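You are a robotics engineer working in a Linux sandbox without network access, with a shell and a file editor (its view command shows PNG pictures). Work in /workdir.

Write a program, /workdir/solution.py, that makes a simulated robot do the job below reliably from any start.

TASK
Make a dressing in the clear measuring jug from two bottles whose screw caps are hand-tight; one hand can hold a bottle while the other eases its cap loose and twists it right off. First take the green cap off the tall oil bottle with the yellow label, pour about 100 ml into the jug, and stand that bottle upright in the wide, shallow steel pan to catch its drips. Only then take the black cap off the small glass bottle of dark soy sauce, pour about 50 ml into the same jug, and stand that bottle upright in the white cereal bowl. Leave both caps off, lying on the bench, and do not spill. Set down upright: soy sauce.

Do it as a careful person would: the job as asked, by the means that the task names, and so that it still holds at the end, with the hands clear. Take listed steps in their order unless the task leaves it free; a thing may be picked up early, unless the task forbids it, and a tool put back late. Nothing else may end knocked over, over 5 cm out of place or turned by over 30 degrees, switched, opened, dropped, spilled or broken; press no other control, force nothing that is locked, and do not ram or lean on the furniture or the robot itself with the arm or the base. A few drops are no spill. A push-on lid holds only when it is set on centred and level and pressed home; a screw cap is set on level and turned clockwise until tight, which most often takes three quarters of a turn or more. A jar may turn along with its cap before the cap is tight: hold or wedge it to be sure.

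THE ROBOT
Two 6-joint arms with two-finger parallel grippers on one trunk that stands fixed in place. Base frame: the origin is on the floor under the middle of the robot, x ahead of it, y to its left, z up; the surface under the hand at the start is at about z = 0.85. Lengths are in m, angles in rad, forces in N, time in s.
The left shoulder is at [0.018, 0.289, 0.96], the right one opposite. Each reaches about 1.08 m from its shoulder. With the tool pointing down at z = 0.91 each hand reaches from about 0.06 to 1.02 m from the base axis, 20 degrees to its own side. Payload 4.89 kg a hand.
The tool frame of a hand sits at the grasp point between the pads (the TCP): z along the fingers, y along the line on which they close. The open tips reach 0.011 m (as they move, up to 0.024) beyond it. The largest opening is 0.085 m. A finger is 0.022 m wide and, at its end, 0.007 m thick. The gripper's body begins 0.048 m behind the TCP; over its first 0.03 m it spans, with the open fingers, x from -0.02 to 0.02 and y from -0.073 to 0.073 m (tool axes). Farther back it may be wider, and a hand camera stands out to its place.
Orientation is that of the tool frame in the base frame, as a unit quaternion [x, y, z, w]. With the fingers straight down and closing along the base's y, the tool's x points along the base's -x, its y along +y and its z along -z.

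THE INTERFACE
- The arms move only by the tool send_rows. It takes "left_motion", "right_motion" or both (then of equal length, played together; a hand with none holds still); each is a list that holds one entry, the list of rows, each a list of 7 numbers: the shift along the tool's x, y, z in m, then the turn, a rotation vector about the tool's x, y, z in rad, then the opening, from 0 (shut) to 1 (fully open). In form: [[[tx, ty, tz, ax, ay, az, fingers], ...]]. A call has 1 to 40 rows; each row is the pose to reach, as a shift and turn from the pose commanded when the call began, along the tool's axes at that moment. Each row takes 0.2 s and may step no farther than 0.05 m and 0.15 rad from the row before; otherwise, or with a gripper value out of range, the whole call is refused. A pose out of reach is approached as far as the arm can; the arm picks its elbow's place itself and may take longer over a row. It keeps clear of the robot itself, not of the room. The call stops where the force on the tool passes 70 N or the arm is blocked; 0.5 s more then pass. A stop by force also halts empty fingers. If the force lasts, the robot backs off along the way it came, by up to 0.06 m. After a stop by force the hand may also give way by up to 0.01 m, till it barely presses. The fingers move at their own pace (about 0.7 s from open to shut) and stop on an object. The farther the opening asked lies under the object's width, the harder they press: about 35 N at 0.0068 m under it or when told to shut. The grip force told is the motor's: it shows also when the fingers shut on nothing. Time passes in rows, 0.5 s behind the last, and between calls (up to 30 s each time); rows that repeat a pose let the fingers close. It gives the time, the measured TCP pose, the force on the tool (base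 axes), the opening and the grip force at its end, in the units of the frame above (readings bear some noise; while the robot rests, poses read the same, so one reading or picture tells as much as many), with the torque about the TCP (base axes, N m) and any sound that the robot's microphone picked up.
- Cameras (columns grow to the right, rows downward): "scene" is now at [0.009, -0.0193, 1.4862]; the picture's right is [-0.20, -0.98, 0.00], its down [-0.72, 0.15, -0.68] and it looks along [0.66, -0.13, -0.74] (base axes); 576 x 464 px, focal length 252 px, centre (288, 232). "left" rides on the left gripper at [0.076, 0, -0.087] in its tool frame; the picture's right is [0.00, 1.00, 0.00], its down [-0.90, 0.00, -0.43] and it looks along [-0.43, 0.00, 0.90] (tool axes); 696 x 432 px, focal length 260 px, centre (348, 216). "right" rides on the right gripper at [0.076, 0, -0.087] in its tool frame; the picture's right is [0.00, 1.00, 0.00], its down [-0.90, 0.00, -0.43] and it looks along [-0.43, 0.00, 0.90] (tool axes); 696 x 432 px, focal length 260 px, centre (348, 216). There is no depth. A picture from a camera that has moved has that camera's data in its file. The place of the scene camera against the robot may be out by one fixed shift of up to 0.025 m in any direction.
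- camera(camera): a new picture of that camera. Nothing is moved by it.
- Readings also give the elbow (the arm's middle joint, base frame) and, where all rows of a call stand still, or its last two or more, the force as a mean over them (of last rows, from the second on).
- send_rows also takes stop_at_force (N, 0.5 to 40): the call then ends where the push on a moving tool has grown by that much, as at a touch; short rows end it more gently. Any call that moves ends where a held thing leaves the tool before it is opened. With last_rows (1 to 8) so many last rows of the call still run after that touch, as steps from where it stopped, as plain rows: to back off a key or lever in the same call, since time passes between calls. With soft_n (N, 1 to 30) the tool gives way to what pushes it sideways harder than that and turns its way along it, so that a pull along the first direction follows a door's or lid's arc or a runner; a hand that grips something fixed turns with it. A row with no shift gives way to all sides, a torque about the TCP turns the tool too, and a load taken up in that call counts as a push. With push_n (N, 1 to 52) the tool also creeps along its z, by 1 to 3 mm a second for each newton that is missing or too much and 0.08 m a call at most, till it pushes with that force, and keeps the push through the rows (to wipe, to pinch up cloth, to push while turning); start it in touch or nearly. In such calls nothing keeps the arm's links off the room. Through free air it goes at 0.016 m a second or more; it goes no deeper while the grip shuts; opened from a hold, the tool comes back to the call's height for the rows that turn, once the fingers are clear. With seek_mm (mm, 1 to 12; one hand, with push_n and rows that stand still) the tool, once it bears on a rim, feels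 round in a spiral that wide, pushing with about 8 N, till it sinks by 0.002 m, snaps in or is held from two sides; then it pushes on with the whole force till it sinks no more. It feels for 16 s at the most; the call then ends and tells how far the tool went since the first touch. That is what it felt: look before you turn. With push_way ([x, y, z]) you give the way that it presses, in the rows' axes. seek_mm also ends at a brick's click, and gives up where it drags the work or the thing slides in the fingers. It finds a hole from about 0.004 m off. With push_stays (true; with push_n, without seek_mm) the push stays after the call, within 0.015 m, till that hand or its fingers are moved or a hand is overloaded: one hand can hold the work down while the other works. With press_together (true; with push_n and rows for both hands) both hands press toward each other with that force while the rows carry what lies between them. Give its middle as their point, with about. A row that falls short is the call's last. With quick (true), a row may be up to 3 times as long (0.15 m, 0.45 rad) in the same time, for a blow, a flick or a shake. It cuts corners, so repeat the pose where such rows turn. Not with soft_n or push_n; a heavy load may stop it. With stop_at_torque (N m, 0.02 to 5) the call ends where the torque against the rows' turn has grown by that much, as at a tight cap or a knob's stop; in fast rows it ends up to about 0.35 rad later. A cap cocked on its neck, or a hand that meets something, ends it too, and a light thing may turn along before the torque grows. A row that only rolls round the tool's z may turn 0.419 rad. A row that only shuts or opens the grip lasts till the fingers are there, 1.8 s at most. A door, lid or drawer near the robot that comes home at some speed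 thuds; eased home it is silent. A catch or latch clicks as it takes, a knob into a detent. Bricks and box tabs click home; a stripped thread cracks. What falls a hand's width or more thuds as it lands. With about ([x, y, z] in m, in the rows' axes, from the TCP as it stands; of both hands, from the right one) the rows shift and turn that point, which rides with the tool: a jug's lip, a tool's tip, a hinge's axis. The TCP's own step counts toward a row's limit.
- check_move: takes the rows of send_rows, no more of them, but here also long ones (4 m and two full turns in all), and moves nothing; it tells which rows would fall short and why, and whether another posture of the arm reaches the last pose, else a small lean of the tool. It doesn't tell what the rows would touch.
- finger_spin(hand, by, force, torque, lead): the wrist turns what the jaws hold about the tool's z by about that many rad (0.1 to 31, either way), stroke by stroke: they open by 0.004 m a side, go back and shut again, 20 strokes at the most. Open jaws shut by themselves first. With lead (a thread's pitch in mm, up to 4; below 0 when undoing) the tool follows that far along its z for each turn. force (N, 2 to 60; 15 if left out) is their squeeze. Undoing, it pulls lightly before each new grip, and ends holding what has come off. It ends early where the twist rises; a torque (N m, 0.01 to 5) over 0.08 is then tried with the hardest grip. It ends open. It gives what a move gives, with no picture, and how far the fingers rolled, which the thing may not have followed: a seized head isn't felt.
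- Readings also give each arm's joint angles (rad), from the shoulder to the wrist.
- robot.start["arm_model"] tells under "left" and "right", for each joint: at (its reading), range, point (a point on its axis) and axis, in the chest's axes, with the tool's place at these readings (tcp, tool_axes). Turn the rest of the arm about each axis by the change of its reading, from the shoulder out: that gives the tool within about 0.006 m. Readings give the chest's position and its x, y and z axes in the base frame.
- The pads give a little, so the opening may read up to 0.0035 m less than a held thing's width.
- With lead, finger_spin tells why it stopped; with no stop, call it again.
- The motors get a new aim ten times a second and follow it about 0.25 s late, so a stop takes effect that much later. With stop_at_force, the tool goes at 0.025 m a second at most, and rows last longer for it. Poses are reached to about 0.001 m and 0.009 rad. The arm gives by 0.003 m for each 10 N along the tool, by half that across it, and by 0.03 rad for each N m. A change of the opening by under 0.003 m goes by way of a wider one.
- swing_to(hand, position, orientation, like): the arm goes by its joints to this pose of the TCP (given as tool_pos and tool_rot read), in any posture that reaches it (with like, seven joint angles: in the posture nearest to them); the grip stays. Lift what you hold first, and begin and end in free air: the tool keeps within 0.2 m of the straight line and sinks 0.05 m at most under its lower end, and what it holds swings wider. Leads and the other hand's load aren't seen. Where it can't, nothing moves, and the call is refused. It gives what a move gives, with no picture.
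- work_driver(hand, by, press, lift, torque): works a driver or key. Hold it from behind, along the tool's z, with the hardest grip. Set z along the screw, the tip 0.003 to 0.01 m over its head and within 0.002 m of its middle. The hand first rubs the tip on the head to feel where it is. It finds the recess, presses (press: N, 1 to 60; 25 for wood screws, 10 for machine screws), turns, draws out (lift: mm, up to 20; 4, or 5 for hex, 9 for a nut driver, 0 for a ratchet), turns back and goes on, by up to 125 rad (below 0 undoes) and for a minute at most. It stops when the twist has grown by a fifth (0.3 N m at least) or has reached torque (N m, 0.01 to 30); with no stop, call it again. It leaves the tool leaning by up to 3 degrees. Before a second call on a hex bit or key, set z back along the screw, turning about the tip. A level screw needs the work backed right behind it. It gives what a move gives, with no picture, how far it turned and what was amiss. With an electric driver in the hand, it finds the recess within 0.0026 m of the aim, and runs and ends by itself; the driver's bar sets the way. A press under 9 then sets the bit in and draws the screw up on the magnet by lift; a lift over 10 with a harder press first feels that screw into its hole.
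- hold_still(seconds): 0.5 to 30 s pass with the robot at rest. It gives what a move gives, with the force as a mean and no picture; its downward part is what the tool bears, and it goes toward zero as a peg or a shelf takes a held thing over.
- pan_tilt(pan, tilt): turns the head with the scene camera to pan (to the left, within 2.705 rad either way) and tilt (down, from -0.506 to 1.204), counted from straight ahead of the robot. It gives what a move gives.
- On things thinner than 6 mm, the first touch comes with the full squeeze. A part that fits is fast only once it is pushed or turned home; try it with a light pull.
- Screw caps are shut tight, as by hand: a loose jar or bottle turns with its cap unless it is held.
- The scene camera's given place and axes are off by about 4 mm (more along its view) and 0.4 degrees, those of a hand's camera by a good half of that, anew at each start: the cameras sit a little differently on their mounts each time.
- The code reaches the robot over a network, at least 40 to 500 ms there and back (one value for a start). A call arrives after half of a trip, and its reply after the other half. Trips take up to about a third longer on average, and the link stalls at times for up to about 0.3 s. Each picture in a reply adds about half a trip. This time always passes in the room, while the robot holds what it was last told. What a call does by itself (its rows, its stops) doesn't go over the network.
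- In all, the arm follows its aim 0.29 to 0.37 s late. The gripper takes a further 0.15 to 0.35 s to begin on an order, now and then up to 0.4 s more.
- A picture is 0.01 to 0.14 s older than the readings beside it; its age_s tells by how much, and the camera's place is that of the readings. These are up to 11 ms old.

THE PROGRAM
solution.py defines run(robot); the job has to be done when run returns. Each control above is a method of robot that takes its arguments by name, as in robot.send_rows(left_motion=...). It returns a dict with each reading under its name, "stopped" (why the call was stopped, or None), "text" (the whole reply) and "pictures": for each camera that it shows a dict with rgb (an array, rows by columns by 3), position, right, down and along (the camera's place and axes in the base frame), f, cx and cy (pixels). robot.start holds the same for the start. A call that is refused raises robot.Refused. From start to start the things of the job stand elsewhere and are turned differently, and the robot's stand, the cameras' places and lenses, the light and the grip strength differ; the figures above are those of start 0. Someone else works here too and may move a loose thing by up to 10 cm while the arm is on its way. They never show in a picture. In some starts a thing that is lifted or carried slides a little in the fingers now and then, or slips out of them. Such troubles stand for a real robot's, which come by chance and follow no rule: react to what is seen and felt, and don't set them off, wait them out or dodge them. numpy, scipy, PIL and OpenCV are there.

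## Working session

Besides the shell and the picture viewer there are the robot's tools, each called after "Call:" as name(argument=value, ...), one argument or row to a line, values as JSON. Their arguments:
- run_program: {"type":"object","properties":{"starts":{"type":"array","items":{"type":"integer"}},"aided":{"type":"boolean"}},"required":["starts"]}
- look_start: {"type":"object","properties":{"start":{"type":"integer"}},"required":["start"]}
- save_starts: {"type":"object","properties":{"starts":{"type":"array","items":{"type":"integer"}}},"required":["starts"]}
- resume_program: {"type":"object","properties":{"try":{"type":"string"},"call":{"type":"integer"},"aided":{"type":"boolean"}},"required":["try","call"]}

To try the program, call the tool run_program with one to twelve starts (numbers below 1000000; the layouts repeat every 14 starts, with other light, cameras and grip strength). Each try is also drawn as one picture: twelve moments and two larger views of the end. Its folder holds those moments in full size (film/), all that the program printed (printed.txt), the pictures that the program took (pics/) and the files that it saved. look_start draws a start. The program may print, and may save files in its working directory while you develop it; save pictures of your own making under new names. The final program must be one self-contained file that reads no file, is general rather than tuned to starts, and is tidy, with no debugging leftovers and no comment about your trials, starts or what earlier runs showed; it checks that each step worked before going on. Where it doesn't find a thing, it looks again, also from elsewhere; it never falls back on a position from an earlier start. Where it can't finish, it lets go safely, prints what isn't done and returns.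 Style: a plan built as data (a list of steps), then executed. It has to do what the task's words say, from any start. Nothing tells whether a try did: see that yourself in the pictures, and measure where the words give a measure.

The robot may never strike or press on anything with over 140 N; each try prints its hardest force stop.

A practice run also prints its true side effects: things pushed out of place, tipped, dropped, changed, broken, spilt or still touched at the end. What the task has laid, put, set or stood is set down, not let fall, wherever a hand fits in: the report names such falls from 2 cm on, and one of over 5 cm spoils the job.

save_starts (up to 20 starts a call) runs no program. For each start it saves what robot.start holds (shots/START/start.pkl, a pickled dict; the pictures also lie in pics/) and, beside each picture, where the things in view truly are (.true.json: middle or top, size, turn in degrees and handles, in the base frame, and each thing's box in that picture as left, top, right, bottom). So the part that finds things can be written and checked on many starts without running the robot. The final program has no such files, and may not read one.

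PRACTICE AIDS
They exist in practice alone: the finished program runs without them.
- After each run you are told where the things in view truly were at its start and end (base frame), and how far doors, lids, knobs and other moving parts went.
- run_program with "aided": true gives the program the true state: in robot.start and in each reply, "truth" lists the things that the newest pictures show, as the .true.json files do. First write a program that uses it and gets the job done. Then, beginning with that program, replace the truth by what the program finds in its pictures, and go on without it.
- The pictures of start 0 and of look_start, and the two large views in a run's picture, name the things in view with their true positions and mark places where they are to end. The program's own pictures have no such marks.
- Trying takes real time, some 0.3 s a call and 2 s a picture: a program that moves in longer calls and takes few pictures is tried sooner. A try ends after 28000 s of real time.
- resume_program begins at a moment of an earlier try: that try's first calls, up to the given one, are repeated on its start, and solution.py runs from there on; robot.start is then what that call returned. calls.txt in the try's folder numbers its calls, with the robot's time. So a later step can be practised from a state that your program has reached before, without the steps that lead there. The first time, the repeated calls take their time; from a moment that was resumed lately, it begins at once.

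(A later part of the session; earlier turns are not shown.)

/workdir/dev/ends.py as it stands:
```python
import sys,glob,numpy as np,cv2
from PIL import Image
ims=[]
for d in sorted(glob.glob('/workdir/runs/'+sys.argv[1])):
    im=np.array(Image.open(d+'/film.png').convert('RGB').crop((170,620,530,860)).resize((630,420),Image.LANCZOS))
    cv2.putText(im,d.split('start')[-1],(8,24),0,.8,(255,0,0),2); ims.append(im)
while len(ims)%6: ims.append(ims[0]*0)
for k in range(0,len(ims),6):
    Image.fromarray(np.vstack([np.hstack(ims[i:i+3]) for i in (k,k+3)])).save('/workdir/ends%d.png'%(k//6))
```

View /workdir/ends0.png

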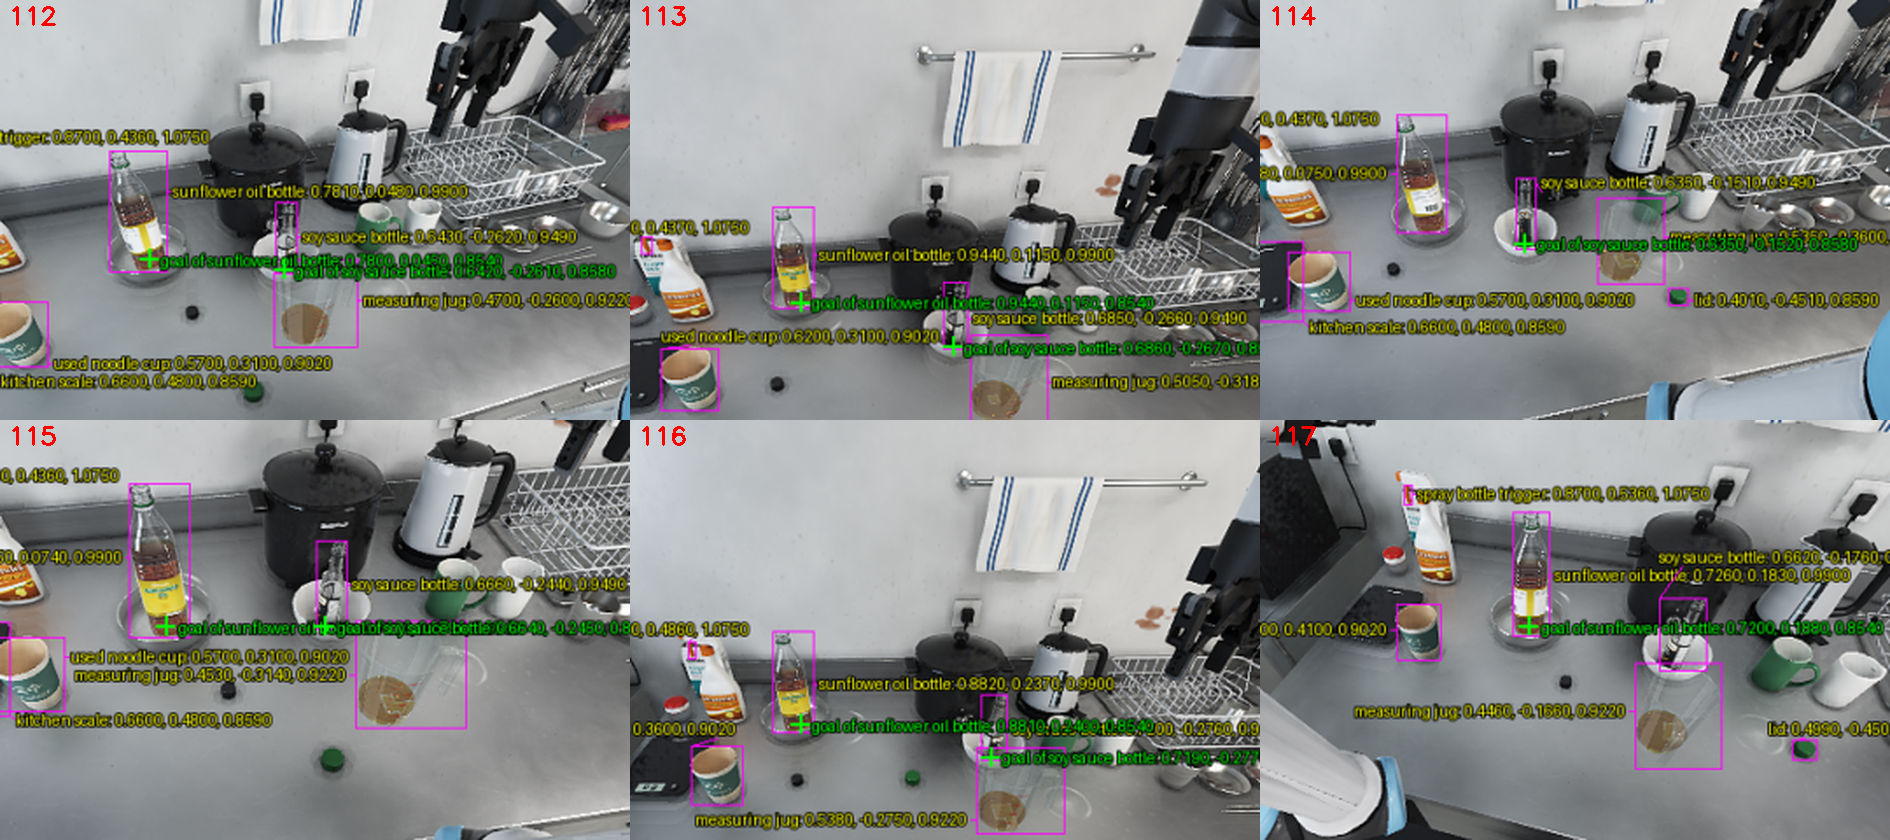

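View /workdir/ends1.png

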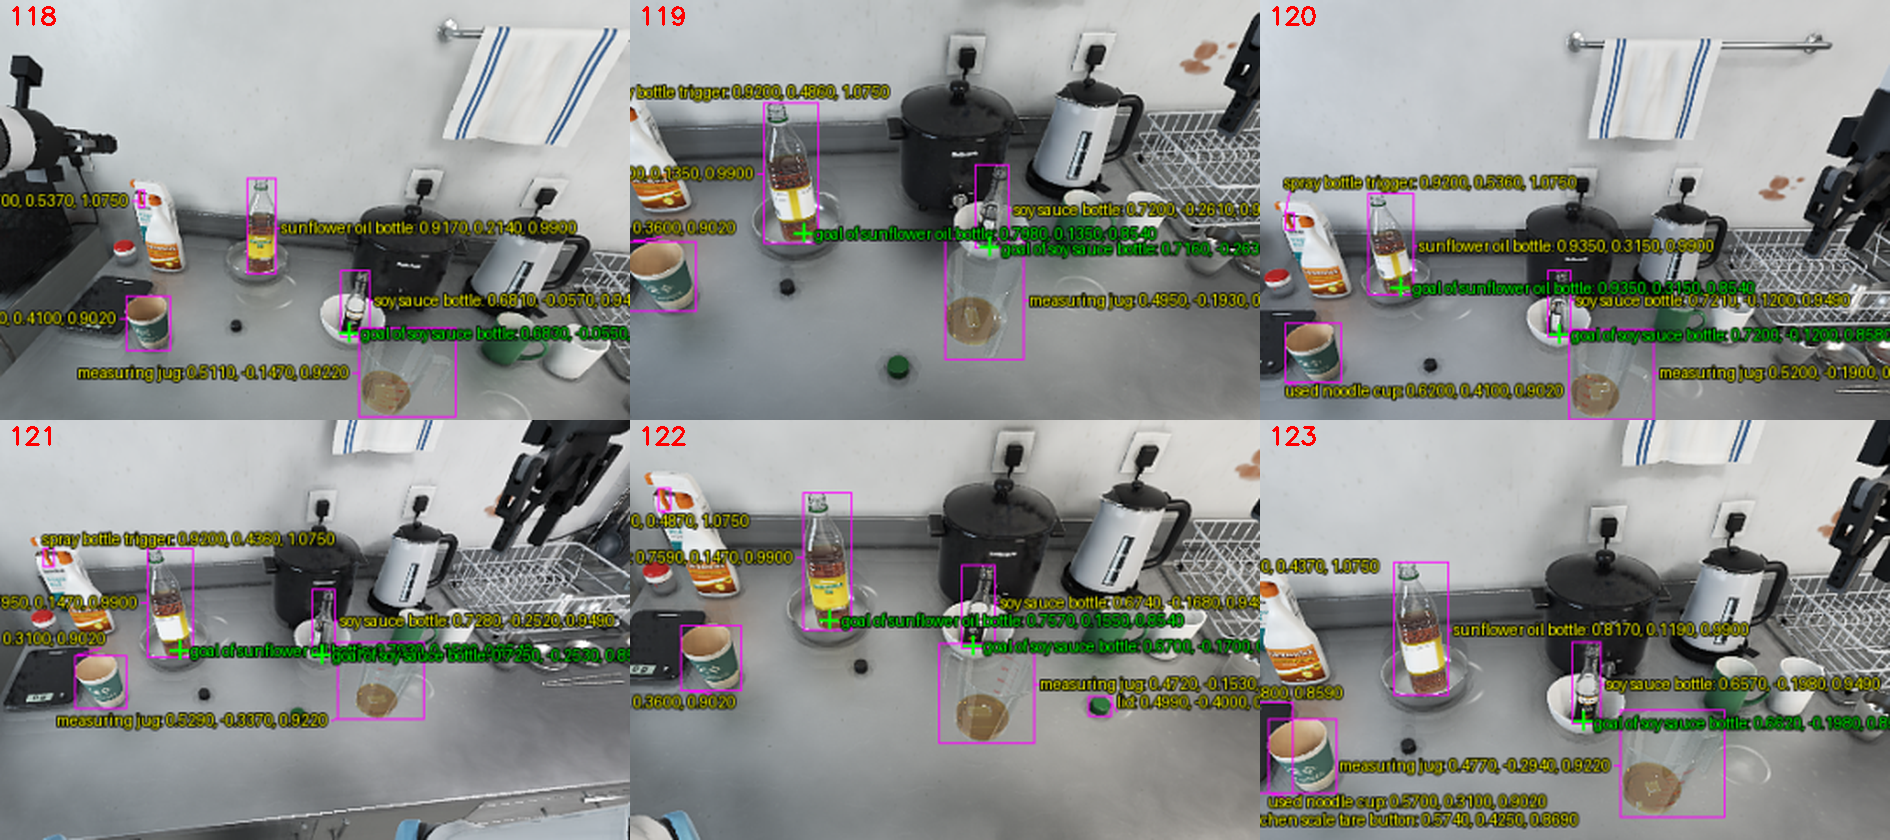

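```bash
cd /workdir && python3 - <<'EOF'
import numpy as np,cv2
from PIL import Image
ims=[]
for s in (113,118,120,123):
    im=np.array(Image.open(f'runs/020_start{s}/film.png').convert('RGB').crop((70,600,570,1000)).resize((750,600),Image.LANCZOS))
    cv2.putText(im,str(s),(8,24),0,.8,(255,0,0),2); ims.append(im)
Image.fromarray(np.vstack([np.hstack(ims[:2]),np.hstack(ims[2:])])).save('ends2.png')
EOF
```

```text
(no output)
```

View /workdir/ends2.png

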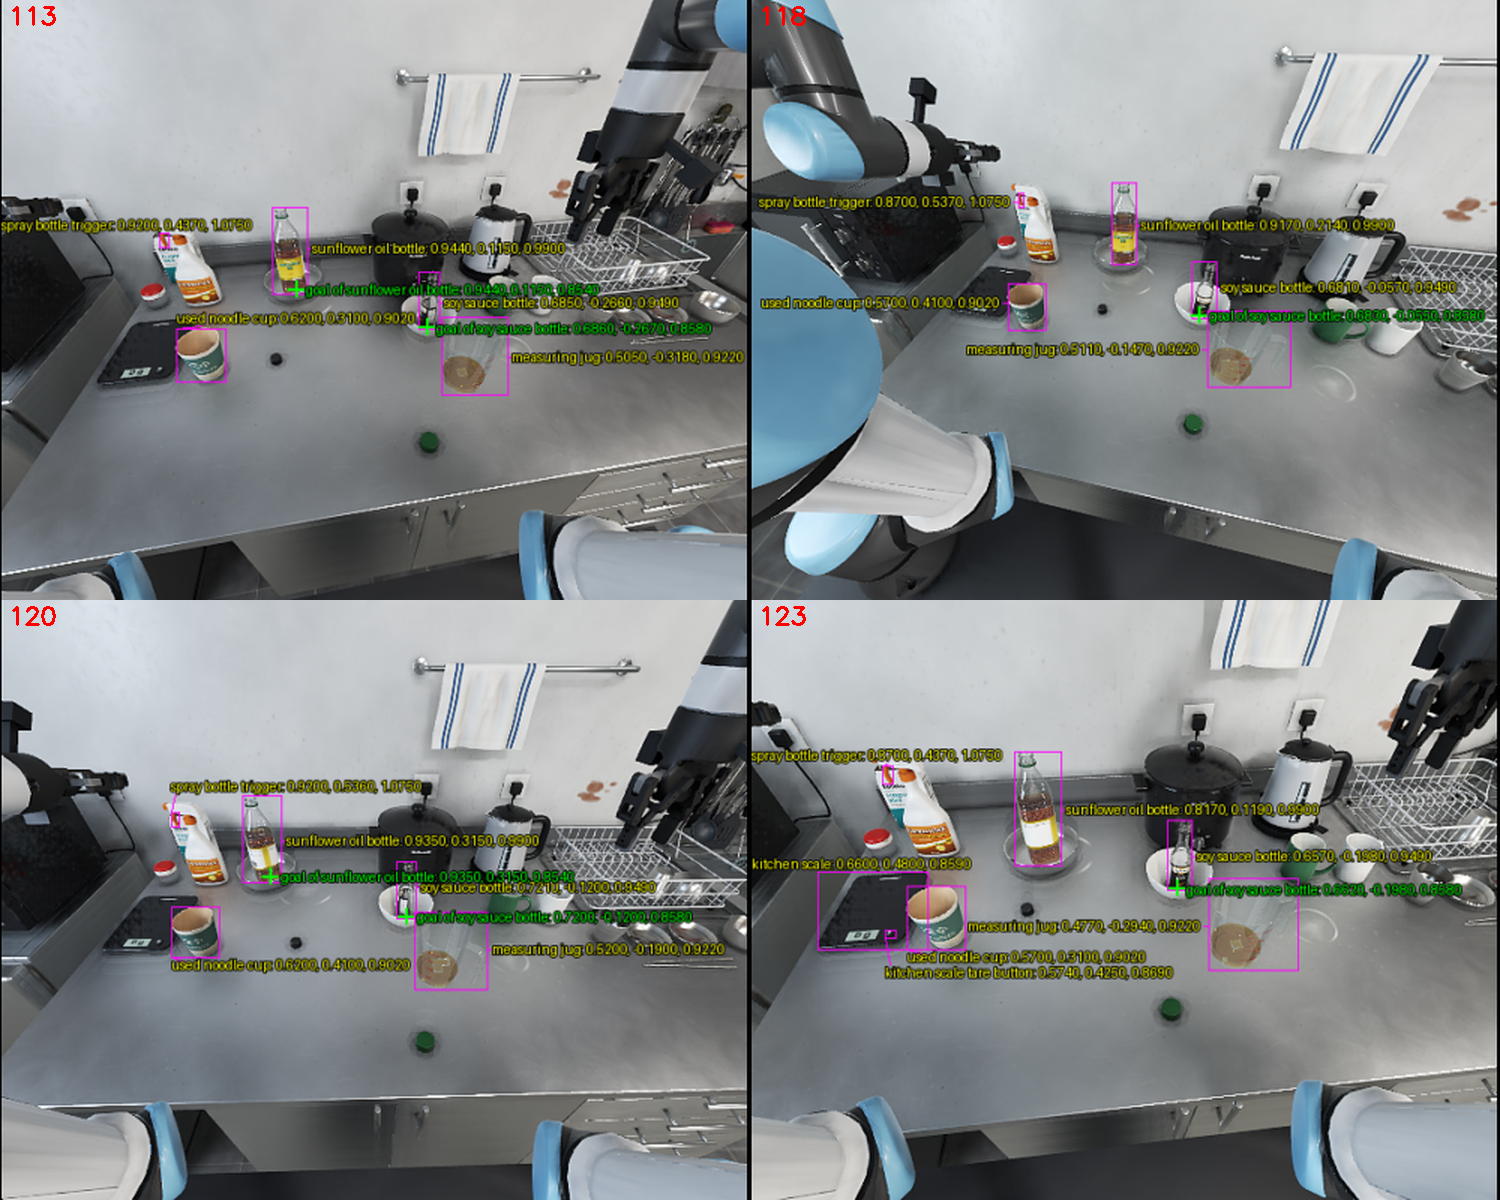

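Call:
run_program(
  starts=[124,125,126,127,128,129,130,131,132,133,134,135],
)

```text
start 124: the program ran to its end; ended at 1028 s after 286 calls; force stops 0; side effects: none; picture: runs/021_start124/film.png
truly, at the start (base frame, m): sunflower oil bottle middle [0.5, 0.021, 0.986], turned -110.0 degrees; measuring jug middle [0.48, -0.145, 0.922], turned -90.0 degrees; shallow pan top [0.93, 0.191, 0.854], turned 56.0 degrees; soy sauce bottle middle [0.342, 0.157, 0.941], turned -76.0 degrees; bowl top [0.643, -0.205, 0.858], turned -171.0 degrees; lid middle [0.5, 0.021, 1.117], turned -110.0 degrees; lid middle [0.342, 0.157, 1.027], turned -76.0 degrees
truly, at the end (base frame, m): sunflower oil bottle middle [0.93, 0.19, 0.99], turned -89.0 degrees; measuring jug middle [0.48, -0.145, 0.922], turned -90.0 degrees; shallow pan top [0.93, 0.191, 0.854], turned 56.0 degrees; soy sauce bottle middle [0.644, -0.207, 0.949], turned -162.0 degrees; bowl top [0.643, -0.205, 0.858], turned -171.0 degrees; spray bottle trigger middle [0.87, 0.536, 1.075], turned to -0.0 degrees (shut 0.0, open 20.0); used noodle cup middle [0.57, 0.41, 0.902], turned -90.0 degrees
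truly, parts that move: kettle lid turns from 0 (shut) to 82 (open) degrees: -0 at the start, -0 to -0 on the way, -0 at the end; rice cooker heat dial turns from 210 (shut) to 0 (open) degrees: 210 at the start, 210 to 210 on the way, 210 at the end; spray bottle trigger turns from 0 (shut) to 20 (open) degrees: -0 at the start, -0 to -0 on the way, -0 at the end; left stock cupboard door turns from 0 (shut) to 108 (open) degrees: 0 at the start, 0 to 0 on the way, 0 at the end; kitchen scale tare button slides from 0 (shut) to 2 (open) mm: -0 at the start, -0 to -0 on the way, -0 at the end; kettle switch turns from 0 (shut) to 14 (open) degrees: 0 at the start, 0 to 0 on the way, 0 at the end
poured about 98 ml from the oil bottle
poured about 49 ml from the soy sauce bottle
the dressing is made

start 125: the program ran to its end; ended at 1032 s after 281 calls; force stops 0; side effects: none; picture: runs/021_start125/film.png
truly, at the start (base frame, m): sunflower oil bottle middle [0.488, 0.087, 0.986], turned -60.0 degrees; measuring jug middle [0.46, -0.149, 0.922], turned -79.0 degrees; shallow pan top [0.907, 0.059, 0.854], turned -106.0 degrees; soy sauce bottle middle [0.428, 0.209, 0.941], turned 51.0 degrees; bowl top [0.644, -0.284, 0.858], turned -88.0 degrees; lid middle [0.488, 0.087, 1.117], turned -60.0 degrees; lid middle [0.428, 0.209, 1.027], turned 51.0 degrees; used noodle cup middle [0.57, 0.36, 0.902], turned -90.0 degrees
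truly, at the end (base frame, m): sunflower oil bottle middle [0.907, 0.057, 0.99], turned -17.0 degrees; measuring jug middle [0.46, -0.149, 0.922], turned -79.0 degrees; shallow pan top [0.907, 0.059, 0.854], turned -106.0 degrees; soy sauce bottle middle [0.643, -0.283, 0.949], turned -31.0 degrees; bowl top [0.644, -0.284, 0.858], turned -88.0 degrees; spray bottle trigger middle [0.87, 0.486, 1.075], turned to -0.0 degrees (shut 0.0, open 20.0); used noodle cup middle [0.57, 0.36, 0.902], turned -90.0 degrees
truly, parts that move: kettle lid turns from 0 (shut) to 82 (open) degrees: -0 at the start, -0 to -0 on the way, -0 at the end; rice cooker heat dial turns from 210 (shut) to 0 (open) degrees: 210 at the start, 210 to 210 on the way, 210 at the end; spray bottle trigger turns from 0 (shut) to 20 (open) degrees: -0 at the start, -0 to -0 on the way, -0 at the end; kitchen scale tare button slides from 0 (shut) to 2 (open) mm: -0 at the start, -0 to -0 on the way, -0 at the end; kettle switch turns from 0 (shut) to 14 (open) degrees: 0 at the start, 0 to 0 on the way, 0 at the end
poured about 95 ml from the oil bottle
poured about 49 ml from the soy sauce bottle
the dressing is made

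start 126: the program ran to its end; ended at 1011 s after 271 calls; force stops 0; side effects: none; picture: runs/021_start126/film.png
truly, at the start (base frame, m): sunflower oil bottle middle [0.569, -0.087, 0.986], turned 86.0 degrees; measuring jug middle [0.47, -0.26, 0.922], turned -83.0 degrees; shallow pan top [0.78, 0.045, 0.854], turned -88.0 degrees; soy sauce bottle middle [0.553, 0.14, 0.941], turned 24.0 degrees; bowl top [0.642, -0.261, 0.858], turned 179.0 degrees; lid middle [0.569, -0.087, 1.117], turned 86.0 degrees; lid middle [0.553, 0.14, 1.027], turned 24.0 degrees; cereal bowl middle [0.642, -0.261, 0.884], turned 179.0 degrees; used noodle cup middle [0.57, 0.31, 0.902], turned -90.0 degrees; rice cooker heat dial middle [0.773, -0.27, 0.902], turned to 210.0 degrees (shut 210.0, open 0.0); rice cooker lid middle [0.903, -0.27, 1.065], turned -90.0 degrees
truly, at the end (base frame, m): sunflower oil bottle middle [0.777, 0.049, 0.99], turned 103.0 degrees; measuring jug middle [0.47, -0.26, 0.922], turned -83.0 degrees; soy sauce bottle middle [0.642, -0.261, 0.949], turned -48.0 degrees; bowl top [0.642, -0.261, 0.858], turned 179.0 degrees; spray bottle trigger middle [0.87, 0.436, 1.075], turned to -0.0 degrees (shut 0.0, open 20.0); used noodle cup middle [0.57, 0.31, 0.902], turned -90.0 degrees; kitchen scale middle [0.66, 0.48, 0.859], turned -90.0 degrees
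truly, parts that move: rice cooker heat dial turns from 210 (shut) to 0 (open) degrees: 210 at the start, 210 to 210 on the way, 210 at the end; microwave power dial turns from 0 (shut) to 180 (open) degrees: 180 at the start, 180 to 180 on the way, 180 at the end; spray bottle trigger turns from 0 (shut) to 20 (open) degrees: -0 at the start, -0 to -0 on the way, -0 at the end; left stock cupboard door turns from 0 (shut) to 108 (open) degrees: 0 at the start, 0 to 0 on the way, 0 at the end; kitchen scale tare button slides from 0 (shut) to 2 (open) mm: -0 at the start, -0 to -0 on the way, -0 at the end; kettle lid turns from 0 (shut) to 82 (open) degrees: -0 at the start, -0 to -0 on the way, -0 at the end; kettle switch turns from 0 (shut) to 14 (open) degrees: 0 at the start, 0 to 0 on the way, 0 at the end
poured about 100 ml from the oil bottle
poured about 50 ml from the soy sauce bottle
the dressing is made

start 127: the program ran to its end; ended at 992 s after 262 calls; force stops 0; side effects: none; picture: runs/021_start127/film.png
truly, at the start (base frame, m): sunflower oil bottle middle [0.591, 0.115, 0.986], turned -110.0 degrees; measuring jug middle [0.505, -0.318, 0.922], turned -74.0 degrees; shallow pan top [0.944, 0.115, 0.854], turned 44.0 degrees; soy sauce bottle middle [0.449, 0.171, 0.941], turned -108.0 degrees; bowl top [0.686, -0.267, 0.858], turned 91.0 degrees; lid middle [0.449, 0.171, 1.027], turned -108.0 degrees; lid middle [0.591, 0.115, 1.117], turned -110.0 degrees; used noodle cup middle [0.62, 0.31, 0.902], turned -90.0 degrees
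truly, at the end (base frame, m): sunflower oil bottle middle [0.946, 0.112, 0.99], turned -83.0 degrees; measuring jug middle [0.505, -0.318, 0.922], turned -74.0 degrees; shallow pan top [0.944, 0.115, 0.854], turned 44.0 degrees; soy sauce bottle middle [0.685, -0.269, 0.949], turned -172.0 degrees; bowl top [0.686, -0.267, 0.858], turned 91.0 degrees; spray bottle trigger middle [0.92, 0.436, 1.075], turned to -0.0 degrees (shut 0.0, open 20.0); used noodle cup middle [0.62, 0.31, 0.902], turned -90.0 degrees
truly, parts that move: rice cooker heat dial turns from 210 (shut) to 0 (open) degrees: 210 at the start, 210 to 210 on the way, 210 at the end; spray bottle trigger turns from 0 (shut) to 20 (open) degrees: -0 at the start, -0 to -0 on the way, -0 at the end; kitchen scale tare button slides from 0 (shut) to 2 (open) mm: -0 at the start, -0 to -0 on the way, -0 at the end; right stock cupboard door turns from 0 (shut) to 108 (open) degrees: 0 at the start, 0 to 0 on the way, 0 at the end; dial turns from 0 (shut) to 355 (open) degrees: 0 at the start, 0 to 0 on the way, 0 at the end; kettle lid turns from 0 (shut) to 82 (open) degrees: -0 at the start, -0 to -0 on the way, -0 at the end; kettle switch turns from 0 (shut) to 14 (open) degrees: 0 at the start, 0 to 0 on the way, 0 at the end
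poured about 102 ml from the oil bottle
poured about 49 ml from the soy sauce bottle
the dressing is made

start 128: the program ran to its end; ended at 1066 s after 272 calls; force stops 0; side effects: none; picture: runs/021_start128/film.png
truly, at the start (base frame, m): sunflower oil bottle middle [0.536, 0.1, 0.986], turned 109.0 degrees; measuring jug middle [0.535, -0.36, 0.922], turned -7.0 degrees; shallow pan top [0.781, 0.073, 0.854], turned -30.0 degrees; soy sauce bottle middle [0.36, 0.231, 0.941], turned 147.0 degrees; bowl top [0.635, -0.152, 0.858], turned 90.0 degrees; lid middle [0.536, 0.1, 1.117], turned 109.0 degrees; lid middle [0.36, 0.231, 1.027], turned 147.0 degrees; used noodle cup middle [0.57, 0.31, 0.902], turned -90.0 degrees; kitchen scale tare button middle [0.574, 0.425, 0.869], slid to -0.0 (shut 0.0, open 0.002)
truly, at the end (base frame, m): sunflower oil bottle middle [0.784, 0.07, 0.99], turned -177.0 degrees; measuring jug middle [0.535, -0.36, 0.922], turned -7.0 degrees; shallow pan top [0.781, 0.073, 0.854], turned -30.0 degrees; soy sauce bottle middle [0.634, -0.153, 0.949], turned 102.0 degrees; bowl top [0.635, -0.152, 0.858], turned 91.0 degrees; spray bottle trigger middle [0.87, 0.437, 1.075], turned to -0.0 degrees (shut 0.0, open 20.0); lid middle [0.399, -0.451, 0.859], turned 176.0 degrees; used noodle cup middle [0.57, 0.31, 0.902], turned -90.0 degrees; kitchen scale middle [0.66, 0.48, 0.859], turned -90.0 degrees
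truly, parts that move: kitchen scale tare button slides from 0 (shut) to 2 (open) mm: -0 at the start, -0 to -0 on the way, -0 at the end; microwave power dial turns from 0 (shut) to 180 (open) degrees: 180 at the start, 180 to 180 on the way, 180 at the end; rice cooker heat dial turns from 210 (shut) to 0 (open) degrees: 210 at the start, 210 to 210 on the way, 210 at the end; spray bottle trigger turns from 0 (shut) to 20 (open) degrees: -0 at the start, -0 to -0 on the way, -0 at the end; right stock cupboard door turns from 0 (shut) to 108 (open) degrees: 0 at the start, 0 to 0 on the way, 0 at the end; kettle switch turns from 0 (shut) to 14 (open) degrees: 0 at the start, 0 to 0 on the way, 0 at the end; kettle lid turns from 0 (shut) to 82 (open) degrees: -0 at the start, -0 to -0 on the way, -0 at the end
poured about 103 ml from the oil bottle
poured about 50 ml from the soy sauce bottle
the dressing is made

start 129: the program ran to its end; ended at 959 s after 267 calls; force stops 0; side effects: none; picture: runs/021_start129/film.png
truly, at the start (base frame, m): sunflower oil bottle middle [0.509, 0.105, 0.986], turned -125.0 degrees; measuring jug middle [0.453, -0.313, 0.922], turned -98.0 degrees; shallow pan top [0.722, 0.079, 0.854], turned 8.0 degrees; soy sauce bottle middle [0.276, 0.145, 0.941], turned -167.0 degrees; bowl top [0.664, -0.245, 0.858], turned -172.0 degrees; lid middle [0.509, 0.105, 1.117], turned -125.0 degrees; lid middle [0.276, 0.145, 1.027], turned -167.0 degrees; used noodle cup middle [0.57, 0.31, 0.902], turned -90.0 degrees; cereal bowl middle [0.664, -0.245, 0.884], turned -172.0 degrees
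truly, at the end (base frame, m): sunflower oil bottle middle [0.727, 0.076, 0.99], turned -89.0 degrees; measuring jug middle [0.453, -0.313, 0.922], turned -98.0 degrees; shallow pan top [0.722, 0.079, 0.854], turned 8.0 degrees; soy sauce bottle middle [0.667, -0.242, 0.949], turned 175.0 degrees; bowl top [0.664, -0.245, 0.858], turned -172.0 degrees; spray bottle trigger middle [0.87, 0.437, 1.075], turned to -0.0 degrees (shut 0.0, open 20.0); used noodle cup middle [0.57, 0.31, 0.902], turned -90.0 degrees; kitchen scale middle [0.66, 0.48, 0.859], turned -90.0 degrees
truly, parts that move: microwave power dial turns from 0 (shut) to 180 (open) degrees: 180 at the start, 180 to 180 on the way, 180 at the end; rice cooker heat dial turns from 210 (shut) to 0 (open) degrees: 210 at the start, 210 to 210 on the way, 210 at the end; spray bottle trigger turns from 0 (shut) to 20 (open) degrees: -0 at the start, -0 to -0 on the way, -0 at the end; kitchen scale tare button slides from 0 (shut) to 2 (open) mm: -0 at the start, -0 to -0 on the way, -0 at the end; left stock cupboard door turns from 0 (shut) to 108 (open) degrees: 0 at the start, 0 to 0 on the way, 0 at the end; kettle lid turns from 0 (shut) to 82 (open) degrees: -0 at the start, -0 to -0 on the way, -0 at the end; kettle switch turns from 0 (shut) to 14 (open) degrees: 0 at the start, 0 to 0 on the way, 0 at the end
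poured about 101 ml from the oil bottle
poured about 49 ml from the soy sauce bottle
the dressing is made

start 130: the program ran to its end; ended at 1022 s after 282 calls; force stops 0; side effects: none; picture: runs/021_start130/film.png
truly, at the start (base frame, m): sunflower oil bottle middle [0.614, 0.089, 0.986], turned -93.0 degrees; measuring jug middle [0.538, -0.275, 0.922], turned -96.0 degrees; shallow pan top [0.881, 0.24, 0.854], turned 148.0 degrees; soy sauce bottle middle [0.484, 0.339, 0.941], turned 12.0 degrees; bowl top [0.719, -0.277, 0.858], turned -76.0 degrees; lid middle [0.484, 0.339, 1.027], turned 12.0 degrees; lid middle [0.614, 0.089, 1.117], turned -93.0 degrees
truly, at the end (base frame, m): sunflower oil bottle middle [0.879, 0.233, 0.99], turned -73.0 degrees; measuring jug middle [0.538, -0.275, 0.922], turned -96.0 degrees; soy sauce bottle middle [0.72, -0.278, 0.949], turned -64.0 degrees; bowl top [0.719, -0.277, 0.858], turned -76.0 degrees; spray bottle trigger middle [0.92, 0.486, 1.075], turned to -0.0 degrees (shut 0.0, open 20.0); used noodle cup middle [0.62, 0.36, 0.902], turned -90.0 degrees
truly, parts that move: spray bottle trigger turns from 0 (shut) to 20 (open) degrees: -0 at the start, -0 to -0 on the way, -0 at the end; kitchen scale tare button slides from 0 (shut) to 2 (open) mm: -0 at the start, -0 to -0 on the way, -0 at the end; rice cooker heat dial turns from 210 (shut) to 0 (open) degrees: 210 at the start, 210 to 210 on the way, 210 at the end; dial turns from 0 (shut) to 355 (open) degrees: 0 at the start, 0 to 0 on the way, 0 at the end; kettle lid turns from 0 (shut) to 82 (open) degrees: -0 at the start, -0 to -0 on the way, -0 at the end; kettle switch turns from 0 (shut) to 14 (open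) degrees: 0 at the start, 0 to 0 on the way, 0 at the end
poured about 106 ml from the oil bottle
poured about 50 ml from the soy sauce bottle
the dressing is made

start 131: the program ran to its end; ended at 1064 s after 289 calls; force stops 0; side effects: none; picture: runs/021_start131/film.png
truly, at the start (base frame, m): sunflower oil bottle middle [0.48, 0.107, 0.986], turned 80.0 degrees; measuring jug middle [0.446, -0.166, 0.922], turned 177.0 degrees; shallow pan top [0.72, 0.188, 0.854], turned -45.0 degrees; soy sauce bottle middle [0.381, 0.286, 0.941], turned -85.0 degrees; bowl top [0.661, -0.177, 0.858], turned 46.0 degrees; lid middle [0.48, 0.107, 1.117], turned 80.0 degrees; lid middle [0.381, 0.286, 1.027], turned -85.0 degrees
truly, at the end (base frame, m): sunflower oil bottle middle [0.718, 0.184, 0.99], turned 105.0 degrees; measuring jug middle [0.446, -0.166, 0.922], turned 177.0 degrees; shallow pan top [0.72, 0.188, 0.854], turned -45.0 degrees; soy sauce bottle middle [0.66, -0.177, 0.949], turned -155.0 degrees; bowl top [0.661, -0.177, 0.858], turned 46.0 degrees; spray bottle trigger middle [0.87, 0.536, 1.075], turned to -0.0 degrees (shut 0.0, open 20.0); used noodle cup middle [0.57, 0.41, 0.902], turned -90.0 degrees; lid middle [0.501, -0.45, 0.859], turned 98.0 degrees
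truly, parts that move: spray bottle trigger turns from 0 (shut) to 20 (open) degrees: -0 at the start, -0 to -0 on the way, -0 at the end; kettle lid turns from 0 (shut) to 82 (open) degrees: -0 at the start, -0 to -0 on the way, -0 at the end; rice cooker heat dial turns from 210 (shut) to 0 (open) degrees: 210 at the start, 210 to 210 on the way, 210 at the end; kettle switch turns from 0 (shut) to 14 (open) degrees: 0 at the start, 0 to 0 on the way, 0 at the end; kitchen scale tare button slides from 0 (shut) to 2 (open) mm: -0 at the start, -0 to -0 on the way, -0 at the end
poured about 99 ml from the oil bottle
poured about 49 ml from the soy sauce bottle
the dressing is made

start 132: the program ran to its end; ended at 1084 s after 278 calls; force stops 0; side effects: none; picture: runs/021_start132/film.png
truly, at the start (base frame, m): sunflower oil bottle middle [0.523, 0.018, 0.986], turned -119.0 degrees; measuring jug middle [0.511, -0.147, 0.922], turned -89.0 degrees; shallow pan top [0.92, 0.227, 0.854], turned 174.0 degrees; soy sauce bottle middle [0.489, 0.301, 0.941], turned -35.0 degrees; bowl top [0.683, -0.055, 0.858], turned -86.0 degrees; lid middle [0.489, 0.301, 1.027], turned -35.0 degrees; lid middle [0.523, 0.018, 1.117], turned -119.0 degrees; used noodle cup middle [0.57, 0.41, 0.902], turned -90.0 degrees; kitchen scale tare button middle [0.574, 0.525, 0.869], slid to -0.0 (shut 0.0, open 0.002)
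truly, at the end (base frame, m): sunflower oil bottle middle [0.919, 0.224, 0.99], turned -86.0 degrees; measuring jug middle [0.511, -0.147, 0.922], turned -89.0 degrees; shallow pan top [0.92, 0.227, 0.854], turned 174.0 degrees; soy sauce bottle middle [0.684, -0.054, 0.949], turned -94.0 degrees; bowl top [0.683, -0.055, 0.858], turned -86.0 degrees; spray bottle trigger middle [0.87, 0.536, 1.075], turned to -0.0 degrees (shut 0.0, open 20.0); used noodle cup middle [0.57, 0.41, 0.902], turned -90.0 degrees
truly, parts that move: kitchen scale tare button slides from 0 (shut) to 2 (open) mm: -0 at the start, -0 to -0 on the way, -0 at the end; spray bottle trigger turns from 0 (shut) to 20 (open) degrees: -0 at the start, -0 to -0 on the way, -0 at the end; kettle lid turns from 0 (shut) to 82 (open) degrees: -0 at the start, -0 to -0 on the way, -0 at the end; rice cooker heat dial turns from 210 (shut) to 0 (open) degrees: 210 at the start, 210 to 210 on the way, 210 at the end; left stock cupboard door turns from 0 (shut) to 108 (open) degrees: 0 at the start, 0 to 0 on the way, 0 at the end; dial turns from 0 (shut) to 355 (open) degrees: 0 at the start, 0 to 0 on the way, 0 at the end
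poured about 100 ml from the oil bottle
poured about 48 ml from the soy sauce bottle
the dressing is made

start 133: the program ran to its end; ended at 1017 s after 283 calls; force stops 0; side effects: none; picture: runs/021_start133/film.png
truly, at the start (base frame, m): sunflower oil bottle middle [0.513, 0.04, 0.986], turned 69.0 degrees; measuring jug middle [0.495, -0.193, 0.922], turned -176.0 degrees; shallow pan top [0.798, 0.135, 0.854], turned -41.0 degrees; soy sauce bottle middle [0.346, 0.149, 0.941], turned -128.0 degrees; bowl top [0.716, -0.263, 0.858], turned 135.0 degrees; lid middle [0.346, 0.149, 1.027], turned -128.0 degrees; lid middle [0.513, 0.04, 1.117], turned 69.0 degrees; used noodle cup middle [0.62, 0.36, 0.902], turned -90.0 degrees
truly, at the end (base frame, m): sunflower oil bottle middle [0.795, 0.138, 0.99], turned 100.0 degrees; measuring jug middle [0.495, -0.193, 0.922], turned -176.0 degrees; shallow pan top [0.798, 0.135, 0.854], turned -41.0 degrees; soy sauce bottle middle [0.715, -0.262, 0.949], turned 172.0 degrees; bowl top [0.716, -0.263, 0.858], turned 135.0 degrees; spray bottle trigger middle [0.92, 0.486, 1.075], turned to -0.0 degrees (shut 0.0, open 20.0); used noodle cup middle [0.62, 0.36, 0.902], turned -90.0 degrees
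truly, parts that move: spray bottle trigger turns from 0 (shut) to 20 (open) degrees: -0 at the start, -0 to -0 on the way, -0 at the end; kitchen scale tare button slides from 0 (shut) to 2 (open) mm: -0 at the start, -0 to -0 on the way, -0 at the end; rice cooker heat dial turns from 210 (shut) to 0 (open) degrees: 210 at the start, 210 to 210 on the way, 210 at the end; kettle lid turns from 0 (shut) to 82 (open) degrees: -0 at the start, -0 to -0 on the way, -0 at the end; kettle switch turns from 0 (shut) to 14 (open) degrees: 0 at the start, 0 to 0 on the way, 0 at the end
poured about 98 ml from the oil bottle
poured about 50 ml from the soy sauce bottle
the dressing is made

start 134: the program ran to its end; ended at 996 s after 263 calls; force stops 0; side effects: none; picture: runs/021_start134/film.png
truly, at the start (base frame, m): sunflower oil bottle middle [0.637, 0.172, 0.986], turned 86.0 degrees; measuring jug middle [0.52, -0.19, 0.922], turned -129.0 degrees; shallow pan top [0.935, 0.315, 0.854], turned 19.0 degrees; soy sauce bottle middle [0.398, 0.216, 0.941], turned -143.0 degrees; bowl top [0.72, -0.12, 0.858], turned -90.0 degrees; lid middle [0.398, 0.216, 1.027], turned -143.0 degrees; lid middle [0.637, 0.172, 1.117], turned 86.0 degrees
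truly, at the end (base frame, m): sunflower oil bottle middle [0.937, 0.317, 0.99], turned 128.0 degrees; measuring jug middle [0.52, -0.19, 0.922], turned -129.0 degrees; shallow pan top [0.935, 0.315, 0.854], turned 19.0 degrees; soy sauce bottle middle [0.72, -0.12, 0.949], turned 161.0 degrees; bowl top [0.72, -0.12, 0.858], turned -90.0 degrees; used noodle cup middle [0.62, 0.41, 0.902], turned -90.0 degrees; spray bottle trigger middle [0.92, 0.536, 1.075], turned to -0.0 degrees (shut 0.0, open 20.0)
truly, parts that move: kettle lid turns from 0 (shut) to 82 (open) degrees: -0 at the start, -0 to -0 on the way, -0 at the end; spray bottle trigger turns from 0 (shut) to 20 (open) degrees: -0 at the start, -0 to -0 on the way, -0 at the end; kitchen scale tare button slides from 0 (shut) to 2 (open) mm: -0 at the start, -0 to -0 on the way, -0 at the end; rice cooker heat dial turns from 210 (shut) to 0 (open) degrees: 210 at the start, 210 to 210 on the way, 210 at the end; right stock cupboard door turns from 0 (shut) to 108 (open) degrees: 0 at the start, 0 to 0 on the way, 0 at the end; dial turns from 0 (shut) to 355 (open) degrees: 0 at the start, 0 to 0 on the way, 0 at the end; kettle switch turns from 0 (shut) to 14 (open) degrees: 0 at the start, 0 to 0 on the way, 0 at the end
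poured about 97 ml from the oil bottle
poured about 48 ml from the soy sauce bottle
the dressing is made

start 135: the program ran to its end; ended at 1042 s after 277 calls; force stops 0; side effects: none; picture: runs/021_start135/film.png
truly, at the start (base frame, m): sunflower oil bottle middle [0.594, 0.118, 0.986], turned 21.0 degrees; measuring jug middle [0.529, -0.337, 0.922], turned 70.0 degrees; shallow pan top [0.793, 0.15, 0.854], turned 18.0 degrees; soy sauce bottle middle [0.388, 0.232, 0.941], turned 180.0 degrees; bowl top [0.725, -0.253, 0.858], turned -175.0 degrees; lid middle [0.594, 0.118, 1.117], turned 21.0 degrees; lid middle [0.388, 0.232, 1.027], turned 180.0 degrees; used noodle cup middle [0.62, 0.31, 0.902], turned -90.0 degrees
truly, at the end (base frame, m): sunflower oil bottle middle [0.792, 0.145, 0.99], turned 10.0 degrees; measuring jug middle [0.529, -0.337, 0.922], turned 70.0 degrees; shallow pan top [0.793, 0.15, 0.854], turned 18.0 degrees; soy sauce bottle middle [0.723, -0.254, 0.949], turned 132.0 degrees; bowl top [0.725, -0.253, 0.858], turned -175.0 degrees; spray bottle trigger middle [0.92, 0.436, 1.075], turned to -0.0 degrees (shut 0.0, open 20.0); used noodle cup middle [0.62, 0.31, 0.902], turned -90.0 degrees
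truly, parts that move: rice cooker heat dial turns from 210 (shut) to 0 (open) degrees: 210 at the start, 210 to 210 on the way, 210 at the end; spray bottle trigger turns from 0 (shut) to 20 (open) degrees: -0 at the start, -0 to -0 on the way, -0 at the end; kitchen scale tare button slides from 0 (shut) to 2 (open) mm: -0 at the start, -0 to -0 on the way, -0 at the end; kettle lid turns from 0 (shut) to 82 (open) degrees: -0 at the start, -0 to -0 on the way, -0 at the end; kettle switch turns from 0 (shut) to 14 (open) degrees: 0 at the start, 0 to 0 on the way, 0 at the end; dial turns from 0 (shut) to 355 (open) degrees: 0 at the start, 0 to 0 on the way, 0 at the end
poured about 105 ml from the oil bottle
poured about 50 ml from the soy sauce bottle
the dressing is made
```

```bash
cd /workdir && python3 - <<'EOF'
L={0:(.47,-.26,-83),1:(.505,-.318,-74),2:(.535,-.36,-7),3:(.453,-.313,-98),4:(.538,-.275,-96),5:(.446,-.166,177),6:(.511,-.147,-89),7:(.495,-.193,-176),8:(.52,-.19,-129),9:(.529,-.337,70),10:(.472,-.153,50),11:(.477,-.295,-81),12:(.48,-.145,-90),13:(.46,-.149,-79)}
open('dev/jugs.txt','w').write(repr({s:L[s%14] for s in range(100,200)}))
EOF
python3 dev/level2.py '021_*' 1; python3 dev/level2.py '021_*' 2
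sed -i 's/crop((170,620,530,860)).resize((630,420)/crop((150,630,510,920)).resize((630,508)/' dev/ends.py; python3 dev/ends.py '021_*'
```

```text
124 213_right.json slant 44 dist 0.33 ['98', '49']
125 227_right.json slant 44 dist 0.33 ['95', '49']
126 209_right.json slant 44 dist 0.33 ['100', '50']
127 214_right.json slant 34 dist 0.33 ['102', '49']
128 226_right.json slant 35 dist 0.34 ['103', '50']
129 217_right.json slant 34 dist 0.33 ['101', '49']
130 217_right.json slant 35 dist 0.34 ['106', '50']
131 230_right.json slant 44 dist 0.33 ['99', '49']
132 219_right.json slant 44 dist 0.32 ['100', '48']
133 226_right.json slant 44 dist 0.32 ['98', '50']
134 208_right.json slant 12 dist 0.43 ['97', '48']
135 203_right.json slant 1 dist 0.35 ['105', '50']
124 323_right.json slant 35 dist 0.42 ['98', '49']
125 312_right.json slant 42 dist 0.46 ['95', '49']
126 302_right.json slant 42 dist 0.46 ['100', '50']
127 297_right.json slant 27 dist 0.42 ['102', '49']
128 316_right.json slant 32 dist 0.44 ['103', '50']
129 296_right.json slant 43 dist 0.49 ['101', '49']
130 318_right.json slant 53 dist 0.48 ['106', '50']
131 323_right.json slant 47 dist 0.53 ['99', '49']
132 311_right.json slant 39 dist 0.46 ['100', '48']
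133 no view
134 293_right.json slant 41 dist 0.48 ['97', '48']
135 308_right.json slant 39 dist 0.46 ['105', '50']
```

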